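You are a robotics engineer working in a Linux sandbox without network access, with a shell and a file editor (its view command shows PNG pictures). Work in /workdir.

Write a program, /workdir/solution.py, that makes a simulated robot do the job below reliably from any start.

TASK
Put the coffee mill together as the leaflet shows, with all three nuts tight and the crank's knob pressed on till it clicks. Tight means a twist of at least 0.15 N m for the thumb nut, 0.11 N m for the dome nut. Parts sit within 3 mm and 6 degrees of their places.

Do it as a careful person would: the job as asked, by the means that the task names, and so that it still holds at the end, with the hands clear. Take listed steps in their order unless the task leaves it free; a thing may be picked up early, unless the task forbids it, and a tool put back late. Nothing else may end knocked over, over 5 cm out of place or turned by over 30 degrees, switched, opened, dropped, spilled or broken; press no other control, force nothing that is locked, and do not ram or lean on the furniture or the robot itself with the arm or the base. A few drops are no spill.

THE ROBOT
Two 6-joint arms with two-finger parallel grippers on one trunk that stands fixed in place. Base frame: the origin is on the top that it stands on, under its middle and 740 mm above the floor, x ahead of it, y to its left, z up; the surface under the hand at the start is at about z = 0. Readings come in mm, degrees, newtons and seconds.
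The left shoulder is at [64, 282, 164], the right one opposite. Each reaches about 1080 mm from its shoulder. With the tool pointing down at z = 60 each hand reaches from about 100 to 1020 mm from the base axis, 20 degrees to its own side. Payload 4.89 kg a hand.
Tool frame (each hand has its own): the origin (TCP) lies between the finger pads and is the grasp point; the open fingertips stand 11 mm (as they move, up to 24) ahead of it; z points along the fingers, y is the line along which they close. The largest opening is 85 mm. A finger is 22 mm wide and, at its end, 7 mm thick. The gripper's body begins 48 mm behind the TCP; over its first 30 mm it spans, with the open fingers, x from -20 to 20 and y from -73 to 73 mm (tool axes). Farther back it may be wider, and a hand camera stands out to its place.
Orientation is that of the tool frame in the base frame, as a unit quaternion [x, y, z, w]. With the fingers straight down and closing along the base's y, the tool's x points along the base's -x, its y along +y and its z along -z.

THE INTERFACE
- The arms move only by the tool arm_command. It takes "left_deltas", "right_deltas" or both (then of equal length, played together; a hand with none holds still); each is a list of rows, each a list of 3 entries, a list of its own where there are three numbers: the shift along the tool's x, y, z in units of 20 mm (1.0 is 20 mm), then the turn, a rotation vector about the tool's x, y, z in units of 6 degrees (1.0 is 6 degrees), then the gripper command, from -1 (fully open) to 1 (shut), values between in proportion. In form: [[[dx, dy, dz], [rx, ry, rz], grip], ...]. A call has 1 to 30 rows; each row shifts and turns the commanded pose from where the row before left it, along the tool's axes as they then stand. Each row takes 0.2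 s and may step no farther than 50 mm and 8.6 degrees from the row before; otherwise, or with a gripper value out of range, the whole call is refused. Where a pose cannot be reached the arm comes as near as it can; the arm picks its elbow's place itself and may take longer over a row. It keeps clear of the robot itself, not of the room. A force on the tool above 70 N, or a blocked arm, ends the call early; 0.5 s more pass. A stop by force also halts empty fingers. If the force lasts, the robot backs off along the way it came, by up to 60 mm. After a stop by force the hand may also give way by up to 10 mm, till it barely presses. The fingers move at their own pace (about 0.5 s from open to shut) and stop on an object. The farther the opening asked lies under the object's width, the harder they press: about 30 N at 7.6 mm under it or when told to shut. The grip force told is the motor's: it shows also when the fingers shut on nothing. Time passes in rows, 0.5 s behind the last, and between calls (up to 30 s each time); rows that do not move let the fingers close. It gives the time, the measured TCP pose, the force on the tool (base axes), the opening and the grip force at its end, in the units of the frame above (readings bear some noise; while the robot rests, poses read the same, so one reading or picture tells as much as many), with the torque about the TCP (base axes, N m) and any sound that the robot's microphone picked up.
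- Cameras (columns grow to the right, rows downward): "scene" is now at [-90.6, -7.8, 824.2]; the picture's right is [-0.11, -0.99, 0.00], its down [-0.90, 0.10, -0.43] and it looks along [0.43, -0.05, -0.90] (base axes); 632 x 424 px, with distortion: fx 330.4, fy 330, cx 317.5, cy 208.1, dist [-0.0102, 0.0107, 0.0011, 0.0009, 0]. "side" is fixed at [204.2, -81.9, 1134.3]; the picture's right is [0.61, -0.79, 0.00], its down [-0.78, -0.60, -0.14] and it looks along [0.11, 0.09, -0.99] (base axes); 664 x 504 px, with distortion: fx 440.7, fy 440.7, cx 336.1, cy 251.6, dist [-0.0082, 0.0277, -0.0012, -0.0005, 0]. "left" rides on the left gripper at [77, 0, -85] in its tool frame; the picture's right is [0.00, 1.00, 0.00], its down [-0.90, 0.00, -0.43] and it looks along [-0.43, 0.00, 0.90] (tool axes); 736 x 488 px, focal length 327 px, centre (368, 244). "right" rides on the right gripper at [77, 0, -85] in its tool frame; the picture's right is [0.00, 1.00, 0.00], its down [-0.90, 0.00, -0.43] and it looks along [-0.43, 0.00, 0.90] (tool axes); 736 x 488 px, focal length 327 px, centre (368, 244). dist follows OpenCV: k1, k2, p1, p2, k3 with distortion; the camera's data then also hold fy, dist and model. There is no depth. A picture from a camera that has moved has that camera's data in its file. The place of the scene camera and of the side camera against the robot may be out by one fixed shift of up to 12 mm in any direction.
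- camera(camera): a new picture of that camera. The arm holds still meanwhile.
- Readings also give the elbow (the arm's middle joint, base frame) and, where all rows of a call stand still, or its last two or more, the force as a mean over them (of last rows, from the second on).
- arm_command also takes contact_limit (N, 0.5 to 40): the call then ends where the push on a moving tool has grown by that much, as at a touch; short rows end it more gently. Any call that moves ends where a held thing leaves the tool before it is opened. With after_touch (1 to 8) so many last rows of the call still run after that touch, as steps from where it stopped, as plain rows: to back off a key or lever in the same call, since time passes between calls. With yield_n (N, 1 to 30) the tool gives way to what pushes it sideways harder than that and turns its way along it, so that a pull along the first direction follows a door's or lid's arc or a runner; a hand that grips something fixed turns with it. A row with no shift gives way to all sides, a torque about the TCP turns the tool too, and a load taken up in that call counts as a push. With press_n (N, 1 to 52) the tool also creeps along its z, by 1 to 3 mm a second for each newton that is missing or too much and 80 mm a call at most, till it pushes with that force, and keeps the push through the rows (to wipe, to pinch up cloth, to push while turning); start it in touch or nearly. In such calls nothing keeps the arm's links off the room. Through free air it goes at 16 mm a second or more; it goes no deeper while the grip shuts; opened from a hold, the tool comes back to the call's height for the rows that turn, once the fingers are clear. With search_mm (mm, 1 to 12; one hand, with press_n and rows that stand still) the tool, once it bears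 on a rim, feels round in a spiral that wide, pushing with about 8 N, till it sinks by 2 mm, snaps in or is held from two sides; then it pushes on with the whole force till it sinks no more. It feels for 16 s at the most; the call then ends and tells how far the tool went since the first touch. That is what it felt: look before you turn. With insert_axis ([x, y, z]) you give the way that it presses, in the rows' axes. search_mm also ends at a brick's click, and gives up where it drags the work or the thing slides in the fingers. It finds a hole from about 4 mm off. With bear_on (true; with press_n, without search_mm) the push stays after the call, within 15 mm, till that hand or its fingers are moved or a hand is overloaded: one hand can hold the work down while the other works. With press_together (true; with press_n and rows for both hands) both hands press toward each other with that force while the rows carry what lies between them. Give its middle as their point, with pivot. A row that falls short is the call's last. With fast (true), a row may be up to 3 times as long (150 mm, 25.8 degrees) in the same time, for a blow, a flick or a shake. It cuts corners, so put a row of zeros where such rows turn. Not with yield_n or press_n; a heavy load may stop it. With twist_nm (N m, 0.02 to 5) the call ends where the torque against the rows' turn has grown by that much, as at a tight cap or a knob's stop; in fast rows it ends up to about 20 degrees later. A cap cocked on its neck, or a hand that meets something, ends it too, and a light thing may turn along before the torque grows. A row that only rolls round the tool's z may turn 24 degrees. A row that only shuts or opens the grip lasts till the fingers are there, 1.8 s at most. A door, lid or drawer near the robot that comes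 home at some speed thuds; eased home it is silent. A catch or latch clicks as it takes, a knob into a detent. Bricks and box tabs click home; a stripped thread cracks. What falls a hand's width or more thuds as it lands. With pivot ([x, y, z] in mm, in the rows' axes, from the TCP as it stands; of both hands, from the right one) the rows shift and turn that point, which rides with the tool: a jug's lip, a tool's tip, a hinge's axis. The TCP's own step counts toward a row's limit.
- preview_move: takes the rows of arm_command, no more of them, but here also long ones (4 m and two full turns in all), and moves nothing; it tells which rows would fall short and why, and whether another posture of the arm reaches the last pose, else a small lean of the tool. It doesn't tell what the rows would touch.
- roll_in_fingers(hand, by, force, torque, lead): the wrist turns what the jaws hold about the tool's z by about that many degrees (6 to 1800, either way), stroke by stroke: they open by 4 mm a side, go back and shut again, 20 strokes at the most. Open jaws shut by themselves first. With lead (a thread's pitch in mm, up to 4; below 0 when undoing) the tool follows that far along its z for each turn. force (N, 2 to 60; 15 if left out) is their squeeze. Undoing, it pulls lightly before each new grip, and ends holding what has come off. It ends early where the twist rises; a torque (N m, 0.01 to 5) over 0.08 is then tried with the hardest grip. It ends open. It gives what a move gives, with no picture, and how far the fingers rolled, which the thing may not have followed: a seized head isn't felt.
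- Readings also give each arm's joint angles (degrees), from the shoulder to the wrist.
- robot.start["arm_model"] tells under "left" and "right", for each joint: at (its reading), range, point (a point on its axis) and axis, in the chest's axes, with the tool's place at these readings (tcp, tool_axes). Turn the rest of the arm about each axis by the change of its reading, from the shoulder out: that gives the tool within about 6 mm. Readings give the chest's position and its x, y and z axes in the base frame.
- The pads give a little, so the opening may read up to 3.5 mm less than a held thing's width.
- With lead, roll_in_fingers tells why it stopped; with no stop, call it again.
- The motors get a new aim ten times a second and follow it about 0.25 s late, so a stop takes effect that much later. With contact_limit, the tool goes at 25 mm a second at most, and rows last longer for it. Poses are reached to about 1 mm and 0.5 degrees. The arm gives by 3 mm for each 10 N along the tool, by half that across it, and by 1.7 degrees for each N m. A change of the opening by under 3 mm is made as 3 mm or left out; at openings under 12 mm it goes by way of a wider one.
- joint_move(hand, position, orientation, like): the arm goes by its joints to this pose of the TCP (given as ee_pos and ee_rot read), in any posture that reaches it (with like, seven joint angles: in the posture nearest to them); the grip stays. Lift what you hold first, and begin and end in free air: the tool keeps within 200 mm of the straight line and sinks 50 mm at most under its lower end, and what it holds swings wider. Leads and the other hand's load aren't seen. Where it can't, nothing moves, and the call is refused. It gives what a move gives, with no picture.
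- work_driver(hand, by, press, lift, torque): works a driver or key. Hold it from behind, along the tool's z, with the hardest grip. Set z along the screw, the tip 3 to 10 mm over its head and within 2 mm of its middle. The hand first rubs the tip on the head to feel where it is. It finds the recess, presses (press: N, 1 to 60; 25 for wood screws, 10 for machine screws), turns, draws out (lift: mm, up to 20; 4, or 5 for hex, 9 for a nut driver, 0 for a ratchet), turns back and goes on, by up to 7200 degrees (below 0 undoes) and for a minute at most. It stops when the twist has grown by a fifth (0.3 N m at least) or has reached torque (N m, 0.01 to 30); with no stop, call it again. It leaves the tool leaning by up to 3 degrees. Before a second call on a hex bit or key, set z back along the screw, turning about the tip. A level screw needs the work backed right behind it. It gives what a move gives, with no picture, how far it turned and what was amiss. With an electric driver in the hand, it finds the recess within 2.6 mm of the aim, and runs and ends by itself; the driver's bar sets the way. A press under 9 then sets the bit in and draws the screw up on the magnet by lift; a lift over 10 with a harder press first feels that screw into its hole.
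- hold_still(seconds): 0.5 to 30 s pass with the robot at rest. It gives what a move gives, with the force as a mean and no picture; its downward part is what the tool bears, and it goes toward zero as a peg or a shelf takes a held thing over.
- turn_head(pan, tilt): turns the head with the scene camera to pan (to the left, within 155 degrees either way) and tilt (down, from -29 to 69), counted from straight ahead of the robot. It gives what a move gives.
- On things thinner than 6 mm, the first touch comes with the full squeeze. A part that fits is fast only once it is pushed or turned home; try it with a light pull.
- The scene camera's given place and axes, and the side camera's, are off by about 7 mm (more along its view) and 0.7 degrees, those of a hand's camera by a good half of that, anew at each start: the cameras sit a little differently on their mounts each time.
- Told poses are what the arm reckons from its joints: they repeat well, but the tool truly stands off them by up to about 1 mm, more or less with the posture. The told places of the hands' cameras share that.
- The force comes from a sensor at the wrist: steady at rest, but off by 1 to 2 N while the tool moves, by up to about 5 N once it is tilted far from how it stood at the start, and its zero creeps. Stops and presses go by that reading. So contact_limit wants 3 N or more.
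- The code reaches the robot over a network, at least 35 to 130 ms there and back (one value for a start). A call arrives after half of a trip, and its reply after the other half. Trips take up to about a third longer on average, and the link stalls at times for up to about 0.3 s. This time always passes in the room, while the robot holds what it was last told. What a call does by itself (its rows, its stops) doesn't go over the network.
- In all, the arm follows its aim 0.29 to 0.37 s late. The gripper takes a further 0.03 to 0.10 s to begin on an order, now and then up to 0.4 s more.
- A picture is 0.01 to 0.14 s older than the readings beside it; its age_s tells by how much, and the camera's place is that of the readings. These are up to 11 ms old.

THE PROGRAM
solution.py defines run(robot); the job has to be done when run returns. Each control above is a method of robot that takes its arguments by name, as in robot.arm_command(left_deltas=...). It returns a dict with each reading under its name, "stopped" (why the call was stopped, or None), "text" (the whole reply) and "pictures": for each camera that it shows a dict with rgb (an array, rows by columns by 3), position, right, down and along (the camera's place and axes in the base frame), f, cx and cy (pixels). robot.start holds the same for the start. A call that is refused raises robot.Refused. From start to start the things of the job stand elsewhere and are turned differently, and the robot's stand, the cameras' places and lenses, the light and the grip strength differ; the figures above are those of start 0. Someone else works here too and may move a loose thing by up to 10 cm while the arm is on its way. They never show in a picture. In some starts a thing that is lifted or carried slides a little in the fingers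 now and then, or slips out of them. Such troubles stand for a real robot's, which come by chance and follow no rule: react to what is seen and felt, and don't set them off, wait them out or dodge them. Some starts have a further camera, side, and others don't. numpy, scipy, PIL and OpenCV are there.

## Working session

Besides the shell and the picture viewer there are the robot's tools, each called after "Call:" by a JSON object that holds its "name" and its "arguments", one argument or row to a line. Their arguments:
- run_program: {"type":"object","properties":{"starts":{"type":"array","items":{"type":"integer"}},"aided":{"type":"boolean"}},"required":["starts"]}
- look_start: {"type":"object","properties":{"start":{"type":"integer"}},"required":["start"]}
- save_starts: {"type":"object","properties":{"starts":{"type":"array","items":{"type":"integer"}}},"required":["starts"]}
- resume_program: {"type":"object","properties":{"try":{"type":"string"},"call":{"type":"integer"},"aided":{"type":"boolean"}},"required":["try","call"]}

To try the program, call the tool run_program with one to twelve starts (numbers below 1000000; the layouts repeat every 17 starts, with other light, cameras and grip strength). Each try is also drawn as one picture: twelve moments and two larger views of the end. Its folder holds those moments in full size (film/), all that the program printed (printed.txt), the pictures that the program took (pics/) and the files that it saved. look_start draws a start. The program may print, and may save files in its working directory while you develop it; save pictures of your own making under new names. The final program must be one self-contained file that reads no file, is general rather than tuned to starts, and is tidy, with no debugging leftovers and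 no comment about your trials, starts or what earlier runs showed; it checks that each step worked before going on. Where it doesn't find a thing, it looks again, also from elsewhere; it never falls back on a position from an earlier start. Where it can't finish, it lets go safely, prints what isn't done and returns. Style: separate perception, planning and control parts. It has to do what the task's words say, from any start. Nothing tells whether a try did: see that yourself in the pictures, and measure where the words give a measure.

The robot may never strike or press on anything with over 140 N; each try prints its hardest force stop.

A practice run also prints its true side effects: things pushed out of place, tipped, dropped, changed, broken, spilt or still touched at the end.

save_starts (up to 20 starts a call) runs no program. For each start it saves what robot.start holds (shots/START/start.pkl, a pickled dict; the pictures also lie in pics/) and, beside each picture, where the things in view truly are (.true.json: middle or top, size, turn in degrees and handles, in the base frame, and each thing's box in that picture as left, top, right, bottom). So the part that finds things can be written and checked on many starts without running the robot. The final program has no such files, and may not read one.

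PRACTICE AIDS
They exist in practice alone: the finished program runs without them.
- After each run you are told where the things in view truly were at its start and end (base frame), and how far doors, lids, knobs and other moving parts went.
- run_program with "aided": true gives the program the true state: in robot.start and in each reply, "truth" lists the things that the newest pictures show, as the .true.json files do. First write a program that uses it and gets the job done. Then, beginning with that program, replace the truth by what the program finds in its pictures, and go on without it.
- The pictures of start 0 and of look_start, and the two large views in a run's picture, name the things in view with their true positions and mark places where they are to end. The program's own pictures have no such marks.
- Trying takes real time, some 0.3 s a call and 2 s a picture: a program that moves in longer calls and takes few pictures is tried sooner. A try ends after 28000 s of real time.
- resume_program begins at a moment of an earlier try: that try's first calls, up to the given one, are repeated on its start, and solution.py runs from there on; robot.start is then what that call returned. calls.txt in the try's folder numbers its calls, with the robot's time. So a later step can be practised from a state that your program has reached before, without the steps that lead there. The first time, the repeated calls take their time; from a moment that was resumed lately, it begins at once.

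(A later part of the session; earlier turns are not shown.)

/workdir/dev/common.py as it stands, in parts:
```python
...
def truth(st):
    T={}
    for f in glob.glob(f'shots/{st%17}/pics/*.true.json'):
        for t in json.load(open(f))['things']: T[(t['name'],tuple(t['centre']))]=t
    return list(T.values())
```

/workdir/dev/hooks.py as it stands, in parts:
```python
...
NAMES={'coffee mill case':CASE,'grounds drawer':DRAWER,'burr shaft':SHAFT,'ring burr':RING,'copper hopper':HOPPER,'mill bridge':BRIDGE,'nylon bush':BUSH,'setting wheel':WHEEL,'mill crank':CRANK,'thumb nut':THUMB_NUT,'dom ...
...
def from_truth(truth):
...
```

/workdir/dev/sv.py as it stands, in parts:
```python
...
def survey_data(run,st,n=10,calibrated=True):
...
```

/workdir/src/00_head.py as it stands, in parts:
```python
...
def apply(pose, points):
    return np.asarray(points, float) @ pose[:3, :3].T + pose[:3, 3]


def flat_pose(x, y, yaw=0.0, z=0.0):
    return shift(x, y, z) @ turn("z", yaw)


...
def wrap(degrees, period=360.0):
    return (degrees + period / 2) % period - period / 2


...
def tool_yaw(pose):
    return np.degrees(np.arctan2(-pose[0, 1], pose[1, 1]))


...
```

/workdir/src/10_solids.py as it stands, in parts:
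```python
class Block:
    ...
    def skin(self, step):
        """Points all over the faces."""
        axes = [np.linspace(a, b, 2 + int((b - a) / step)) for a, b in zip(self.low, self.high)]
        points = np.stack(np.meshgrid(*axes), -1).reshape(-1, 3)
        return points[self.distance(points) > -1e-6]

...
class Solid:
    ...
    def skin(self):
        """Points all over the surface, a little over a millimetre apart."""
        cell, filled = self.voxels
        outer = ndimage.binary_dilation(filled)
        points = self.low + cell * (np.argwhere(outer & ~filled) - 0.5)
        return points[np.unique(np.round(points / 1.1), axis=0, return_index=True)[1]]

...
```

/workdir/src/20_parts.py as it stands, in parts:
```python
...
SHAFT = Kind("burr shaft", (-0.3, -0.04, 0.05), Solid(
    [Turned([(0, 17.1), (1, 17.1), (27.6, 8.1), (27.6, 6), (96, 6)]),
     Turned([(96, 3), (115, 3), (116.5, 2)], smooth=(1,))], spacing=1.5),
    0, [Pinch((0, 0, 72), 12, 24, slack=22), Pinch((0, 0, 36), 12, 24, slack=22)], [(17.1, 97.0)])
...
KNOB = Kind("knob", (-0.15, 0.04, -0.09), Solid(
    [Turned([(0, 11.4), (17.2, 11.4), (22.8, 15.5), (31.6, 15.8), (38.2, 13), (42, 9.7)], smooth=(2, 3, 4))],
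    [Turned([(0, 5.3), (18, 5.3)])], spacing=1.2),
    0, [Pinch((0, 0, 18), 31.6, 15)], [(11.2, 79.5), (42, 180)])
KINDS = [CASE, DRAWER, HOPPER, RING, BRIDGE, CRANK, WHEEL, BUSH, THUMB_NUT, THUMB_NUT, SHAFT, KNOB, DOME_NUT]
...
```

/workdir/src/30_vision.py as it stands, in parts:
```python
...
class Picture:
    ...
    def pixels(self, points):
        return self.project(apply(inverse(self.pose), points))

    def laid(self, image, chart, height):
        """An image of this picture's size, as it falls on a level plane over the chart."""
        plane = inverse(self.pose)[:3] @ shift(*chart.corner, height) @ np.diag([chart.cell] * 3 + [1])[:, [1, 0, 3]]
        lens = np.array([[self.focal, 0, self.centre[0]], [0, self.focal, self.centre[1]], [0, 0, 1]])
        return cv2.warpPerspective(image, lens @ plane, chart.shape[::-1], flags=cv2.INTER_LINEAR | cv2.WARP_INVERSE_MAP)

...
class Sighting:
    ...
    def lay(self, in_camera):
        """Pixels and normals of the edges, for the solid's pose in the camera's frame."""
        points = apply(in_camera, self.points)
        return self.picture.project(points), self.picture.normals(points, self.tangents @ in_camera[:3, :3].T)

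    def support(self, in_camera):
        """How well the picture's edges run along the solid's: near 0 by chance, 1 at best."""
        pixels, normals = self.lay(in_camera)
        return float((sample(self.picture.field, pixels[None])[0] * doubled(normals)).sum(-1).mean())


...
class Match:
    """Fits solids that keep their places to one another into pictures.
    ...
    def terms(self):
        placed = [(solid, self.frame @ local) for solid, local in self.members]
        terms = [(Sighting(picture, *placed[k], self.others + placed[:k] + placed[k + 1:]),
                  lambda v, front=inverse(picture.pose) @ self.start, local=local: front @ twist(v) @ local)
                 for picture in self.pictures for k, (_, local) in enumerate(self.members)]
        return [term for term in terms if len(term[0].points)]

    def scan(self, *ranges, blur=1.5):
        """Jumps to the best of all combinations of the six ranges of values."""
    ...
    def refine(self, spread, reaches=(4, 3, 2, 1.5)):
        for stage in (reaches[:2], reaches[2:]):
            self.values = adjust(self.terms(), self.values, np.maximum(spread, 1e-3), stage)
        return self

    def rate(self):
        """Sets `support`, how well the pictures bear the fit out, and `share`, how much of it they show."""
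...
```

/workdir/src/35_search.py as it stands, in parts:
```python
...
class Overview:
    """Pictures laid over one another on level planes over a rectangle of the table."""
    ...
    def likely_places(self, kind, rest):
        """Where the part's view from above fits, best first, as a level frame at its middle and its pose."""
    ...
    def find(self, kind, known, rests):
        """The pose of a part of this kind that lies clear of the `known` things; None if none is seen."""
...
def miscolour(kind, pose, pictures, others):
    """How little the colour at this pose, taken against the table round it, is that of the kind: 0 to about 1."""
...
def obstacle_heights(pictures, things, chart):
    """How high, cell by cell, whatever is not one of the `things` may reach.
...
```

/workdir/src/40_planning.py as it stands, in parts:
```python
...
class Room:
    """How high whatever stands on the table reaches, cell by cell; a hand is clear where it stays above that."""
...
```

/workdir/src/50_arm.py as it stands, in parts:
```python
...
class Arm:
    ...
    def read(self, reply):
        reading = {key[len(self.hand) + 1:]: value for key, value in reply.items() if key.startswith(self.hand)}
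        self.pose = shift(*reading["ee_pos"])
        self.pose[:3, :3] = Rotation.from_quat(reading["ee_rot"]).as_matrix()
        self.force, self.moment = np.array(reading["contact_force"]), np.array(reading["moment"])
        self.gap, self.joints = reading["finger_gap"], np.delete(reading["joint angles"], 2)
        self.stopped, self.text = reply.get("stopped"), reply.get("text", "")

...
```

View /workdir/v/e.png

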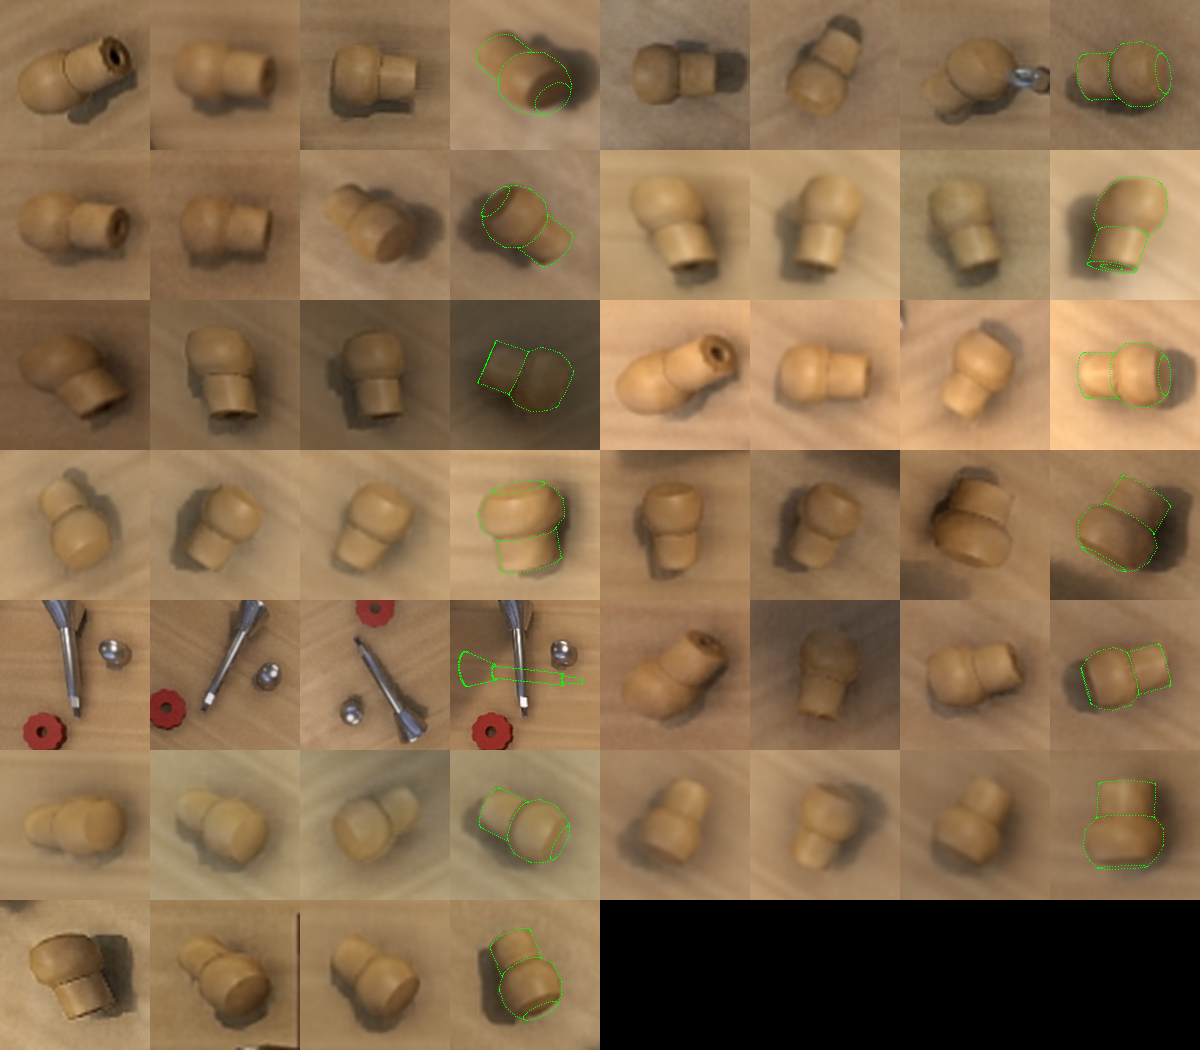

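```bash
cd /workdir && cat > /tmp/t5.py <<'E'
exec(open('dev/sv.py').read())
for st in map(int,sys.argv[1:]):
    P,C,T=survey_data('014',st); things=from_truth(T); O=Overview(P,(0,-570),(640,570))
    for k in (KNOB,)+((SHAFT,) if st==24 else ()):
        t=[t for t in things if t.kind is k][0]; mid=apply(t.pose,k.solid.middle)
        known=[q for q in things if q is not t and KINDS.index(q.kind)<KINDS.index(k)]; others=[(q.kind.solid,q.pose) for q in known]
        taken = np.zeros(O.chart.shape, np.uint8)
        for solid, pose in others:
            cells = np.transpose(O.chart.cells(apply(pose, solid.skin[::7]))[::-1]); cv2.fillConvexPoly(taken, cv2.convexHull(cells.astype(np.int32)), 1)
        L=[pl for pl in O.likely_places(k,k.rests[1]) if taken[O.chart.cells(apply(pl[1], k.solid.skin[::50]))].mean() < 0.15]
        print(st,k.name,mid.round(),round(tool_yaw(t.pose)),len(L),[(i,f[:2,3].round().tolist(),round(tool_yaw(p)),round(miscolour(k,p,P,others),2)) for i,(f,p) in enumerate(L) if np.linalg.norm(f[:2,3]-mid[:2])<14][:4])
E
python3 /tmp/t5.py 17 18 19 20 21 22 23 24 25 26 27 28
```

```text
17 knob [ 324. -187.   15.] -96 438 [(13, [324.0, -190.0], -90, np.float64(0.0)), (36, [330.0, -194.0], -119, np.float64(0.0)), (59, [326.0, -184.0], 77, np.float64(0.0)), (66, [322.0, -184.0], 19, np.float64(0.0))]
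18 knob [ 322. -354.   15.] 120 404 [(3, [320.0, -354.0], 116, np.float64(0.0)), (31, [324.0, -350.0], 154, np.float64(0.0)), (150, [320.0, -342.0], -129, np.float64(0.0)), (157, [310.0, -350.0], 10, np.float64(0.0))]
19 knob [ 351. -244.   15.] -96 405 [(5, [350.0, -246.0], -100, np.float64(0.0)), (31, [352.0, -242.0], 77, np.float64(0.0)), (36, [352.0, -248.0], -119, np.float64(0.0)), (77, [348.0, -242.0], 19, np.float64(0.0))]
20 knob [ 186. -221.   15.] -163 321 [(12, [196.0, -226.0], 48, np.float64(0.09)), (30, [182.0, -218.0], -167, np.float64(0.0)), (36, [184.0, -214.0], 173, np.float64(0.0)), (44, [198.0, -224.0], 67, np.float64(0.07))]
21 knob [ 346. -494.   15.] -143 404 [(11, [346.0, -484.0], 29, np.float64(0.0)), (21, [344.0, -494.0], -148, np.float64(0.0)), (25, [356.0, -486.0], 125, np.float64(0.02)), (168, [336.0, -494.0], -100, np.float64(0.0))]
22 knob [ 478. -320.   15.] -63 416 [(10, [480.0, -322.0], -62, np.float64(0.0)), (17, [480.0, -330.0], -13, np.float64(0.0)), (32, [480.0, -330.0], 0, np.float64(0.0)), (39, [476.0, -310.0], 116, np.float64(0.0))]
23 knob [ 442. -326.   15.] 177 404 [(1, [442.0, -324.0], 173, np.float64(0.0)), (9, [440.0, -324.0], -167, np.float64(0.0)), (28, [450.0, -328.0], 0, np.float64(0.0)), (32, [436.0, -330.0], 125, np.float64(0.0))]
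24 knob [394. -93.  15.] -175 443 [(5, [394.0, -92.0], -177, np.float64(0.0)), (7, [394.0, -92.0], -167, np.float64(0.0)), (44, [388.0, -100.0], 125, np.float64(0.0)), (67, [388.0, -100.0], -52, np.float64(0.0))]
24 burr shaft [ 194. -274.   10.] 94 458 [(0, [182.0, -276.0], 4, np.float64(0.22)), (1, [194.0, -272.0], 0, np.float64(0.15)), (3, [194.0, -266.0], -7, np.float64(0.0)), (12, [192.0, -278.0], 163, np.float64(0.0))]
25 knob [ 439. -410.   15.] -44 466 [(5, [438.0, -412.0], -52, np.float64(0.0)), (8, [436.0, -402.0], 125, np.float64(0.0)), (9, [438.0, -402.0], 135, np.float64(0.0)), (17, [438.0, -410.0], -62, np.float64(0.0))]
26 knob [ 383. -412.   15.] 91 435 [(0, [384.0, -412.0], 87, np.float64(0.0)), (12, [388.0, -406.0], 135, np.float64(0.0)), (34, [380.0, -406.0], 58, np.float64(0.0)), (41, [374.0, -402.0], -13, np.float64(0.0))]
27 knob [ 387. -406.   15.] 6 369 [(1, [390.0, -408.0], 10, np.float64(0.0)), (2, [390.0, -410.0], -4, np.float64(0.0)), (52, [392.0, -398.0], 125, np.float64(0.0)), (57, [400.0, -410.0], 116, np.float64(0.0))]
28 knob [ 280. -181.   15.] 51 443 [(0, [280.0, -182.0], 48, np.float64(0.0)), (4, [282.0, -182.0], 67, np.float64(0.0)), (51, [290.0, -178.0], 154, np.float64(0.0)), (81, [284.0, -168.0], -81, np.float64(0.0))]
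```

```bash
cd /workdir && cat > /tmp/t6.py <<'E'
exec(open('dev/sv.py').read())
import itertools
for st in map(int,sys.argv[1:]):
    P,C,T=survey_data('014',st); things=from_truth(T); O=Overview(P,(0,-570),(640,570))
    for k in (KNOB,)+((SHAFT,) if st in(24,21) else ()):
        t=[t for t in things if t.kind is k][0]; mid=apply(t.pose,k.solid.middle)
        known=[q for q in things if q is not t and KINDS.index(q.kind)<KINDS.index(k) and not(st==24 and q.kind is SHAFT)]; others=[(q.kind.solid,q.pose) for q in known]
        taken = np.zeros(O.chart.shape, np.uint8)
        for solid, pose in others:
            cells = np.transpose(O.chart.cells(apply(pose, solid.skin[::7]))[::-1]); cv2.fillConvexPoly(taken, cv2.convexHull(cells.astype(np.int32)), 1)
        R=[]; t0=time.time(); span=np.arange(-3,3.1,1.0)
        for ri,rest in enumerate(k.rests):
            L=(pl for pl in O.likely_places(k,rest) if taken[O.chart.cells(apply(pl[1], k.solid.skin[::50]))].mean() < 0.15)
            turns=ri==1
            for i,(f,p) in enumerate(itertools.islice(L,50)):
                mc=miscolour(k,p,P,others)
                if mc>0.25: continue
                m=Match([(k.solid,p)],f,P,others).scan(span,span,0,0,0,2*span[::2] if turns else 0).refine((2,2,0.1,0,0,2*turns)).rate()
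                mc=miscolour(k,m.pose,P,others)
                R.append((m.support-mc,mc,ri,i,np.linalg.norm((apply(m.pose,k.solid.middle)-mid)[:2]),wrap(tool_yaw(m.pose)-tool_yaw(t.pose)),m.share))
        R.sort(reverse=True)
        print(st,k.name,'%.0fs'%(time.time()-t0),len(R),' | '.join('%.2f(%.2f) r%d #%d d%.0f y%.0f s%.1f'%r for r in R[:5]),flush=True)
E
export OMP_NUM_THREADS=1; python3 /tmp/t6.py 17 18 19 20 21 22 > /tmp/a.txt & python3 /tmp/t6.py 23 24 25 26 27 28; wait; cat /tmp/a.txt
```

```text
23 knob 16s 70 0.49(0.00) r1 #1 d1 y2 s1.0 | 0.49(0.00) r1 #9 d1 y6 s1.0 | 0.42(0.00) r2 #1 d10 y-177 s1.0 | 0.38(0.00) r0 #7 d11 y-177 s1.0 | 0.32(0.00) r1 #32 d7 y-53 s1.0
24 knob 14s 63 0.50(0.00) r1 #5 d0 y1 s1.0 | 0.49(0.00) r1 #7 d0 y1 s1.0 | 0.28(0.00) r2 #1 d10 y175 s1.0 | 0.28(0.00) r1 #49 d7 y-57 s1.0 | 0.28(0.00) r0 #20 d11 y175 s1.0
24 burr shaft 18s 65 0.33(0.14) r1 #1 d0 y-93 s1.0 | 0.31(0.00) r1 #48 d275 y-1 s1.0 | 0.31(0.00) r1 #3 d6 y-99 s1.0 | 0.29(0.00) r1 #12 d3 y73 s1.0 | 0.27(0.02) r0 #4 d306 y-94 s0.9
25 knob 14s 62 0.47(0.00) r1 #5 d1 y-0 s1.0 | 0.41(0.00) r1 #17 d1 y-6 s1.0 | 0.29(0.00) r1 #8 d6 y170 s1.0 | 0.29(0.00) r1 #9 d6 y171 s1.0 | 0.28(0.00) r2 #4 d16 y44 s1.0
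26 knob 14s 62 0.47(0.00) r2 #1 d12 y-91 s1.0 | 0.44(0.00) r0 #9 d13 y-91 s1.0 | 0.44(0.00) r1 #0 d1 y0 s1.0 | 0.35(0.00) r1 #34 d4 y-23 s1.0 | 0.35(0.00) r1 #12 d7 y39 s1.0
27 knob 12s 52 0.42(0.00) r1 #1 d1 y-1 s1.0 | 0.42(0.00) r1 #2 d1 y-2 s1.0 | 0.34(0.00) r2 #1 d11 y-6 s1.0 | 0.29(0.00) r0 #14 d9 y-6 s1.0 | 0.19(0.09) r2 #23 d544 y-6 s1.0
28 knob 13s 54 0.50(0.00) r1 #4 d1 y1 s1.0 | 0.50(0.00) r1 #0 d1 y0 s1.0 | 0.29(0.00) r2 #2 d6 y-51 s1.0 | 0.24(0.00) r0 #15 d10 y-51 s1.0 | 0.17(0.10) r1 #9 d108 y21 s1.0
17 knob 16s 67 0.49(0.00) r1 #13 d2 y-0 s1.0 | 0.29(0.00) r2 #2 d7 y96 s1.0 | 0.25(0.00) r0 #19 d13 y96 s1.0 | 0.24(0.00) r1 #36 d3 y-18 s1.0 | 0.20(0.00) r2 #7 d11 y96 s1.0
18 knob 11s 49 0.46(0.00) r1 #3 d1 y-1 s1.0 | 0.34(0.00) r2 #3 d9 y-120 s1.0 | 0.31(0.00) r1 #31 d5 y41 s1.0 | 0.29(0.00) r0 #14 d10 y-120 s1.0 | 0.28(0.00) r2 #5 d16 y-120 s1.0
19 knob 13s 57 0.48(0.00) r1 #5 d2 y0 s1.0 | 0.42(0.00) r1 #36 d2 y-7 s1.0 | 0.33(0.00) r2 #1 d8 y96 s1.0 | 0.30(0.01) r1 #49 d327 y-168 s1.0 | 0.26(0.00) r1 #31 d6 y175 s1.0
20 knob 15s 63 0.37(0.00) r1 #30 d2 y-0 s1.0 | 0.29(0.00) r1 #36 d3 y-10 s1.0 | 0.27(0.00) r2 #2 d16 y163 s1.0 | 0.24(0.04) r0 #34 d516 y163 s1.0 | 0.21(0.00) r0 #11 d6 y163 s1.0
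21 knob 15s 64 0.49(0.00) r1 #21 d1 y0 s1.0 | 0.33(0.00) r1 #11 d10 y169 s1.0 | 0.30(0.00) r0 #16 d20 y143 s1.0 | 0.26(0.00) r2 #7 d7 y143 s1.0 | 0.26(0.00) r1 #24 d14 y145 s1.0
21 burr shaft 16s 64 0.58(0.00) r0 #3 d878 y93 s1.0 | 0.35(0.07) r1 #1 d0 y72 s1.0 | 0.32(0.03) r1 #4 d217 y-163 s1.0 | 0.31(0.04) r0 #10 d336 y93 s0.8 | 0.30(0.00) r1 #0 d451 y-10 s1.0
22 knob 13s 57 0.48(0.00) r1 #10 d1 y-0 s1.0 | 0.33(0.00) r1 #39 d6 y-172 s1.0 | 0.29(0.00) r2 #4 d5 y63 s1.0 | 0.27(0.00) r2 #7 d15 y63 s1.0 | 0.26(0.00) r0 #20 d0 y63 s1.0
```

```bash
cd /workdir && cat > /tmp/t7.py <<'E'
exec(open('dev/sv.py').read())
for st in range(17):
    T=truth(st); things=from_truth(T); things.sort(key=lambda t:KINDS.index(t.kind)); M=np.array([apply(t.pose,t.kind.solid.middle)[:2] for t in things])
    d=[np.linalg.norm(M[:k]-M[k],axis=1).min() for k in range(1,len(M))]
    oth=[(t['name'],np.round(t['centre'][:2]).astype(int).tolist(),int(np.linalg.norm(M-t['centre'][:2],axis=1).min())) for t in T if t['name'] not in NAMES and max(t['size'][:2])<200]
    oth.sort(key=lambda o:o[2])
    print(st,M[0].round(),'y',M[:,1].min().round(),M[:,1].max().round(),np.round(d).astype(int).tolist(),oth[:1],[o for o in oth if 'pole' in o[0] or 'post' in o[0] or 'sleeve' in o[0] or 'stand' in o[0]][:3])
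E
python3 /tmp/t7.py
```

```text
0 [254.   8.] y -399.0 375.0 [179, 193, 222, 226, 123, 174, 101, 135, 116, 108, 124, 74] [('espresso coffee pod', [295, 483], 108)] [('spacer sleeve', [395, 535], 191)]
1 [333. -72.] y -354.0 254.0 [166, 338, 220, 121, 130, 264, 127, 122, 147, 125, 82, 108] [] []
2 [412. -80.] y -364.0 352.0 [258, 258, 142, 178, 138, 209, 226, 104, 184, 127, 98, 142] [] []
3 [346.  45.] y -221.0 444.0 [159, 165, 149, 269, 249, 145, 105, 79, 113, 113, 150, 90] [('spacer sleeve', [445, 585], 142)] [('spacer sleeve', [445, 585], 142)]
4 [ 238. -101.] y -494.0 284.0 [197, 219, 275, 191, 250, 127, 60, 190, 98, 199, 89, 88] [] []
5 [346.  -7.] y -381.0 263.0 [328, 175, 224, 309, 178, 163, 122, 123, 89, 170, 100, 89] [] []
6 [405.  19.] y -326.0 402.0 [246, 295, 303, 323, 161, 102, 184, 106, 139, 144, 120, 162] [('espresso coffee pod', [345, 483], 156)] [('spacer sleeve', [445, 535], 206)]
7 [259. -37.] y -306.0 390.0 [464, 179, 141, 187, 149, 269, 96, 110, 152, 80, 146, 47] [('spacer sleeve', [395, 535], 169)] [('spacer sleeve', [395, 535], 169)]
8 [ 321. -197.] y -440.0 288.0 [380, 266, 185, 114, 190, 163, 123, 99, 186, 96, 227, 75] [] []
9 [326. -39.] y -411.0 339.0 [145, 189, 128, 292, 128, 148, 134, 120, 63, 88, 208, 80] [] []
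10 [168. -68.] y -406.0 310.0 [212, 226, 265, 231, 174, 107, 86, 87, 79, 137, 103] [] []
11 [330. -40.] y -425.0 369.0 [174, 297, 278, 259, 198, 127, 134, 89, 128, 96, 80, 105] [('espresso coffee pod', [345, 433], 71)] [('spacer sleeve', [445, 485], 165)]
12 [418. -52.] y -248.0 430.0 [307, 241, 263, 140, 197, 114, 112, 182, 149, 118, 104, 90] [] []
13 [264. -35.] y -393.0 289.0 [160, 191, 291, 190, 269, 181, 93, 88, 108, 149, 67, 84] [] []
14 [274.  35.] y -378.0 275.0 [203, 487, 146, 187, 170, 195, 85, 191, 130, 199, 141, 83] [('espresso coffee pod', [345, 483], 254)] [('spacer sleeve', [445, 535], 269)]
15 [ 265. -157.] y -310.0 365.0 [349, 201, 172, 219, 151, 92, 132, 102, 50, 77, 209] [] []
16 [259. -27.] y -404.0 290.0 [319, 204, 137, 116, 119, 188, 157, 77, 154, 89, 212, 104] [] []
```

```bash
cd /workdir && cat > /tmp/t8.py <<'E'
exec(open('dev/sv.py').read())
P,C,T=survey_data('014',21); things=from_truth(T); O=Overview(P,(0,-570),(640,570))
pose=O.find(SHAFT,[t for t in things if t.kind is not SHAFT],SHAFT.rests); print(pose[:3,3])
m=Match([(SHAFT.solid,pose)],pose,P); tiles=[]
for s,pl in m.terms():
    p=s.picture; c=p.pixels(apply(m.pose,SHAFT.solid.middle)); R=100
    im=cv2.getRectSubPix(p.rgb,(2*R,2*R),tuple(map(float,c))); im=cv2.resize(im,(400,400),interpolation=cv2.INTER_CUBIC)
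    for q in s.lay(pl(m.values))[0]: cv2.circle(im,tuple(np.round((q-c+R)*200/R).astype(int)),0,(0,255,0))
    tiles.append(im); print(s.support(pl(m.values)),len(s.points))
Image.fromarray(np.hstack(tiles[:3])).save('v/e.png')
print([(t['name'],t['centre'],t['size']) for t in T if t['name'] not in NAMES])
E
python3 /tmp/t8.py
```

```text
[2.55376820e+02 5.60785814e+02 1.23546378e-01]
0.4624481859215051 337
0.648346293469312 280
0.6617828123221849 106
0.5876648685425041 333
0.6805575288121312 109
[('espresso coffee pod', [345.0, 465.0, 22.0], [49.0, 48.0, 44.0]), ('spacer sleeve', [445.0, 435.0, 22.0], [26.0, 26.0, 44.0]), ('espresso coffee pod', [345.0, 383.0, 22.0], [49.0, 48.0, 44.0]), ('espresso coffee pod', [260.0, 383.0, 22.0], [49.0, 48.0, 44.0]), ('mill leaflet', [627.0, -124.0, 133.0], [420.0, 193.0, 265.0]), ('espresso coffee pod', [260.0, 465.0, 22.0], [49.0, 48.0, 44.0])]
```

View /workdir/v/e.png

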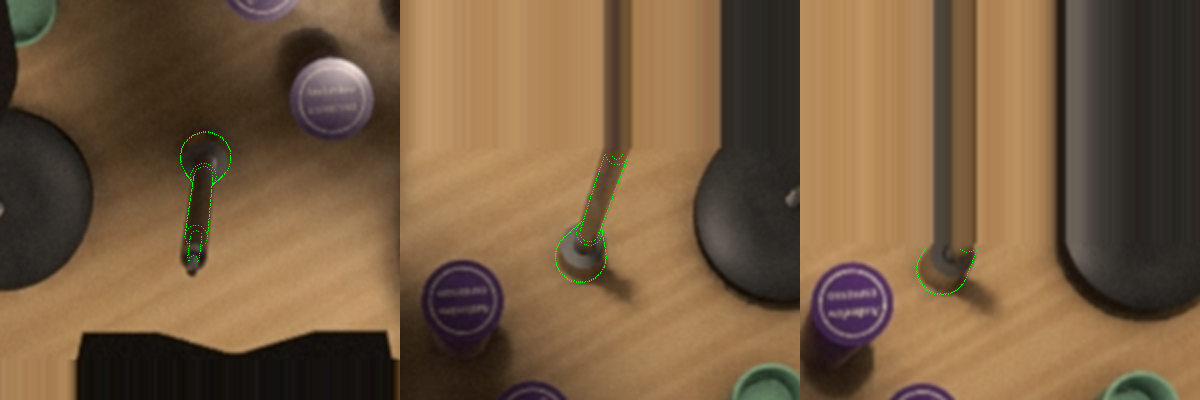

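```bash
cd /workdir && cat > /tmp/t9.py <<'E'
exec(open('dev/sv.py').read())
tiles=[]
for st in map(int,sys.argv[1:]):
    P,C,T=survey_data('014',st); things=from_truth(T); ch=Room.CHART
    if st in (24,21): things=[t for t in things if t.kind is not SHAFT]
    t0=time.time(); H=obstacle_heights(P,things,ch); 
    W=[p.laid(p.clear,ch,0)[...,None] for p in P]; im=(sum(p.laid(p.rgb,ch,0)*w for p,w in zip(P,W))/(sum(W)+1e-3)).astype(np.uint8)
    im[H>0]=0.6*im[H>0]+0.4*np.stack([H[H>0]*0.9,0*H[H>0]+60,255-H[H>0]*0.9],-1)
    for t in T:
        if t['name'] not in NAMES and t['size'][0]<600:
            c=apply(flat_pose(*t['centre'][:2],t['yaw']),np.array([(-1,-1,0),(-1,1,0),(1,1,0),(1,-1,0)])*t['size']/2)
            cv2.polylines(im,[np.int32((c[:,1::-1]-ch.corner[::-1])/ch.cell)],True,(0,255,0),2)
    tiles.append(cv2.resize(im[::-1,::-1],None,fx=.55,fy=.55,interpolation=cv2.INTER_AREA))
Image.fromarray(np.vstack([np.hstack(tiles[i:i+3]) for i in range(0,len(tiles),3)])).save('v/e.png')
E
python3 /tmp/t9.py 17 18 19 20 21 22 23 24 25 26 27 28
```

```text
(no output)
```

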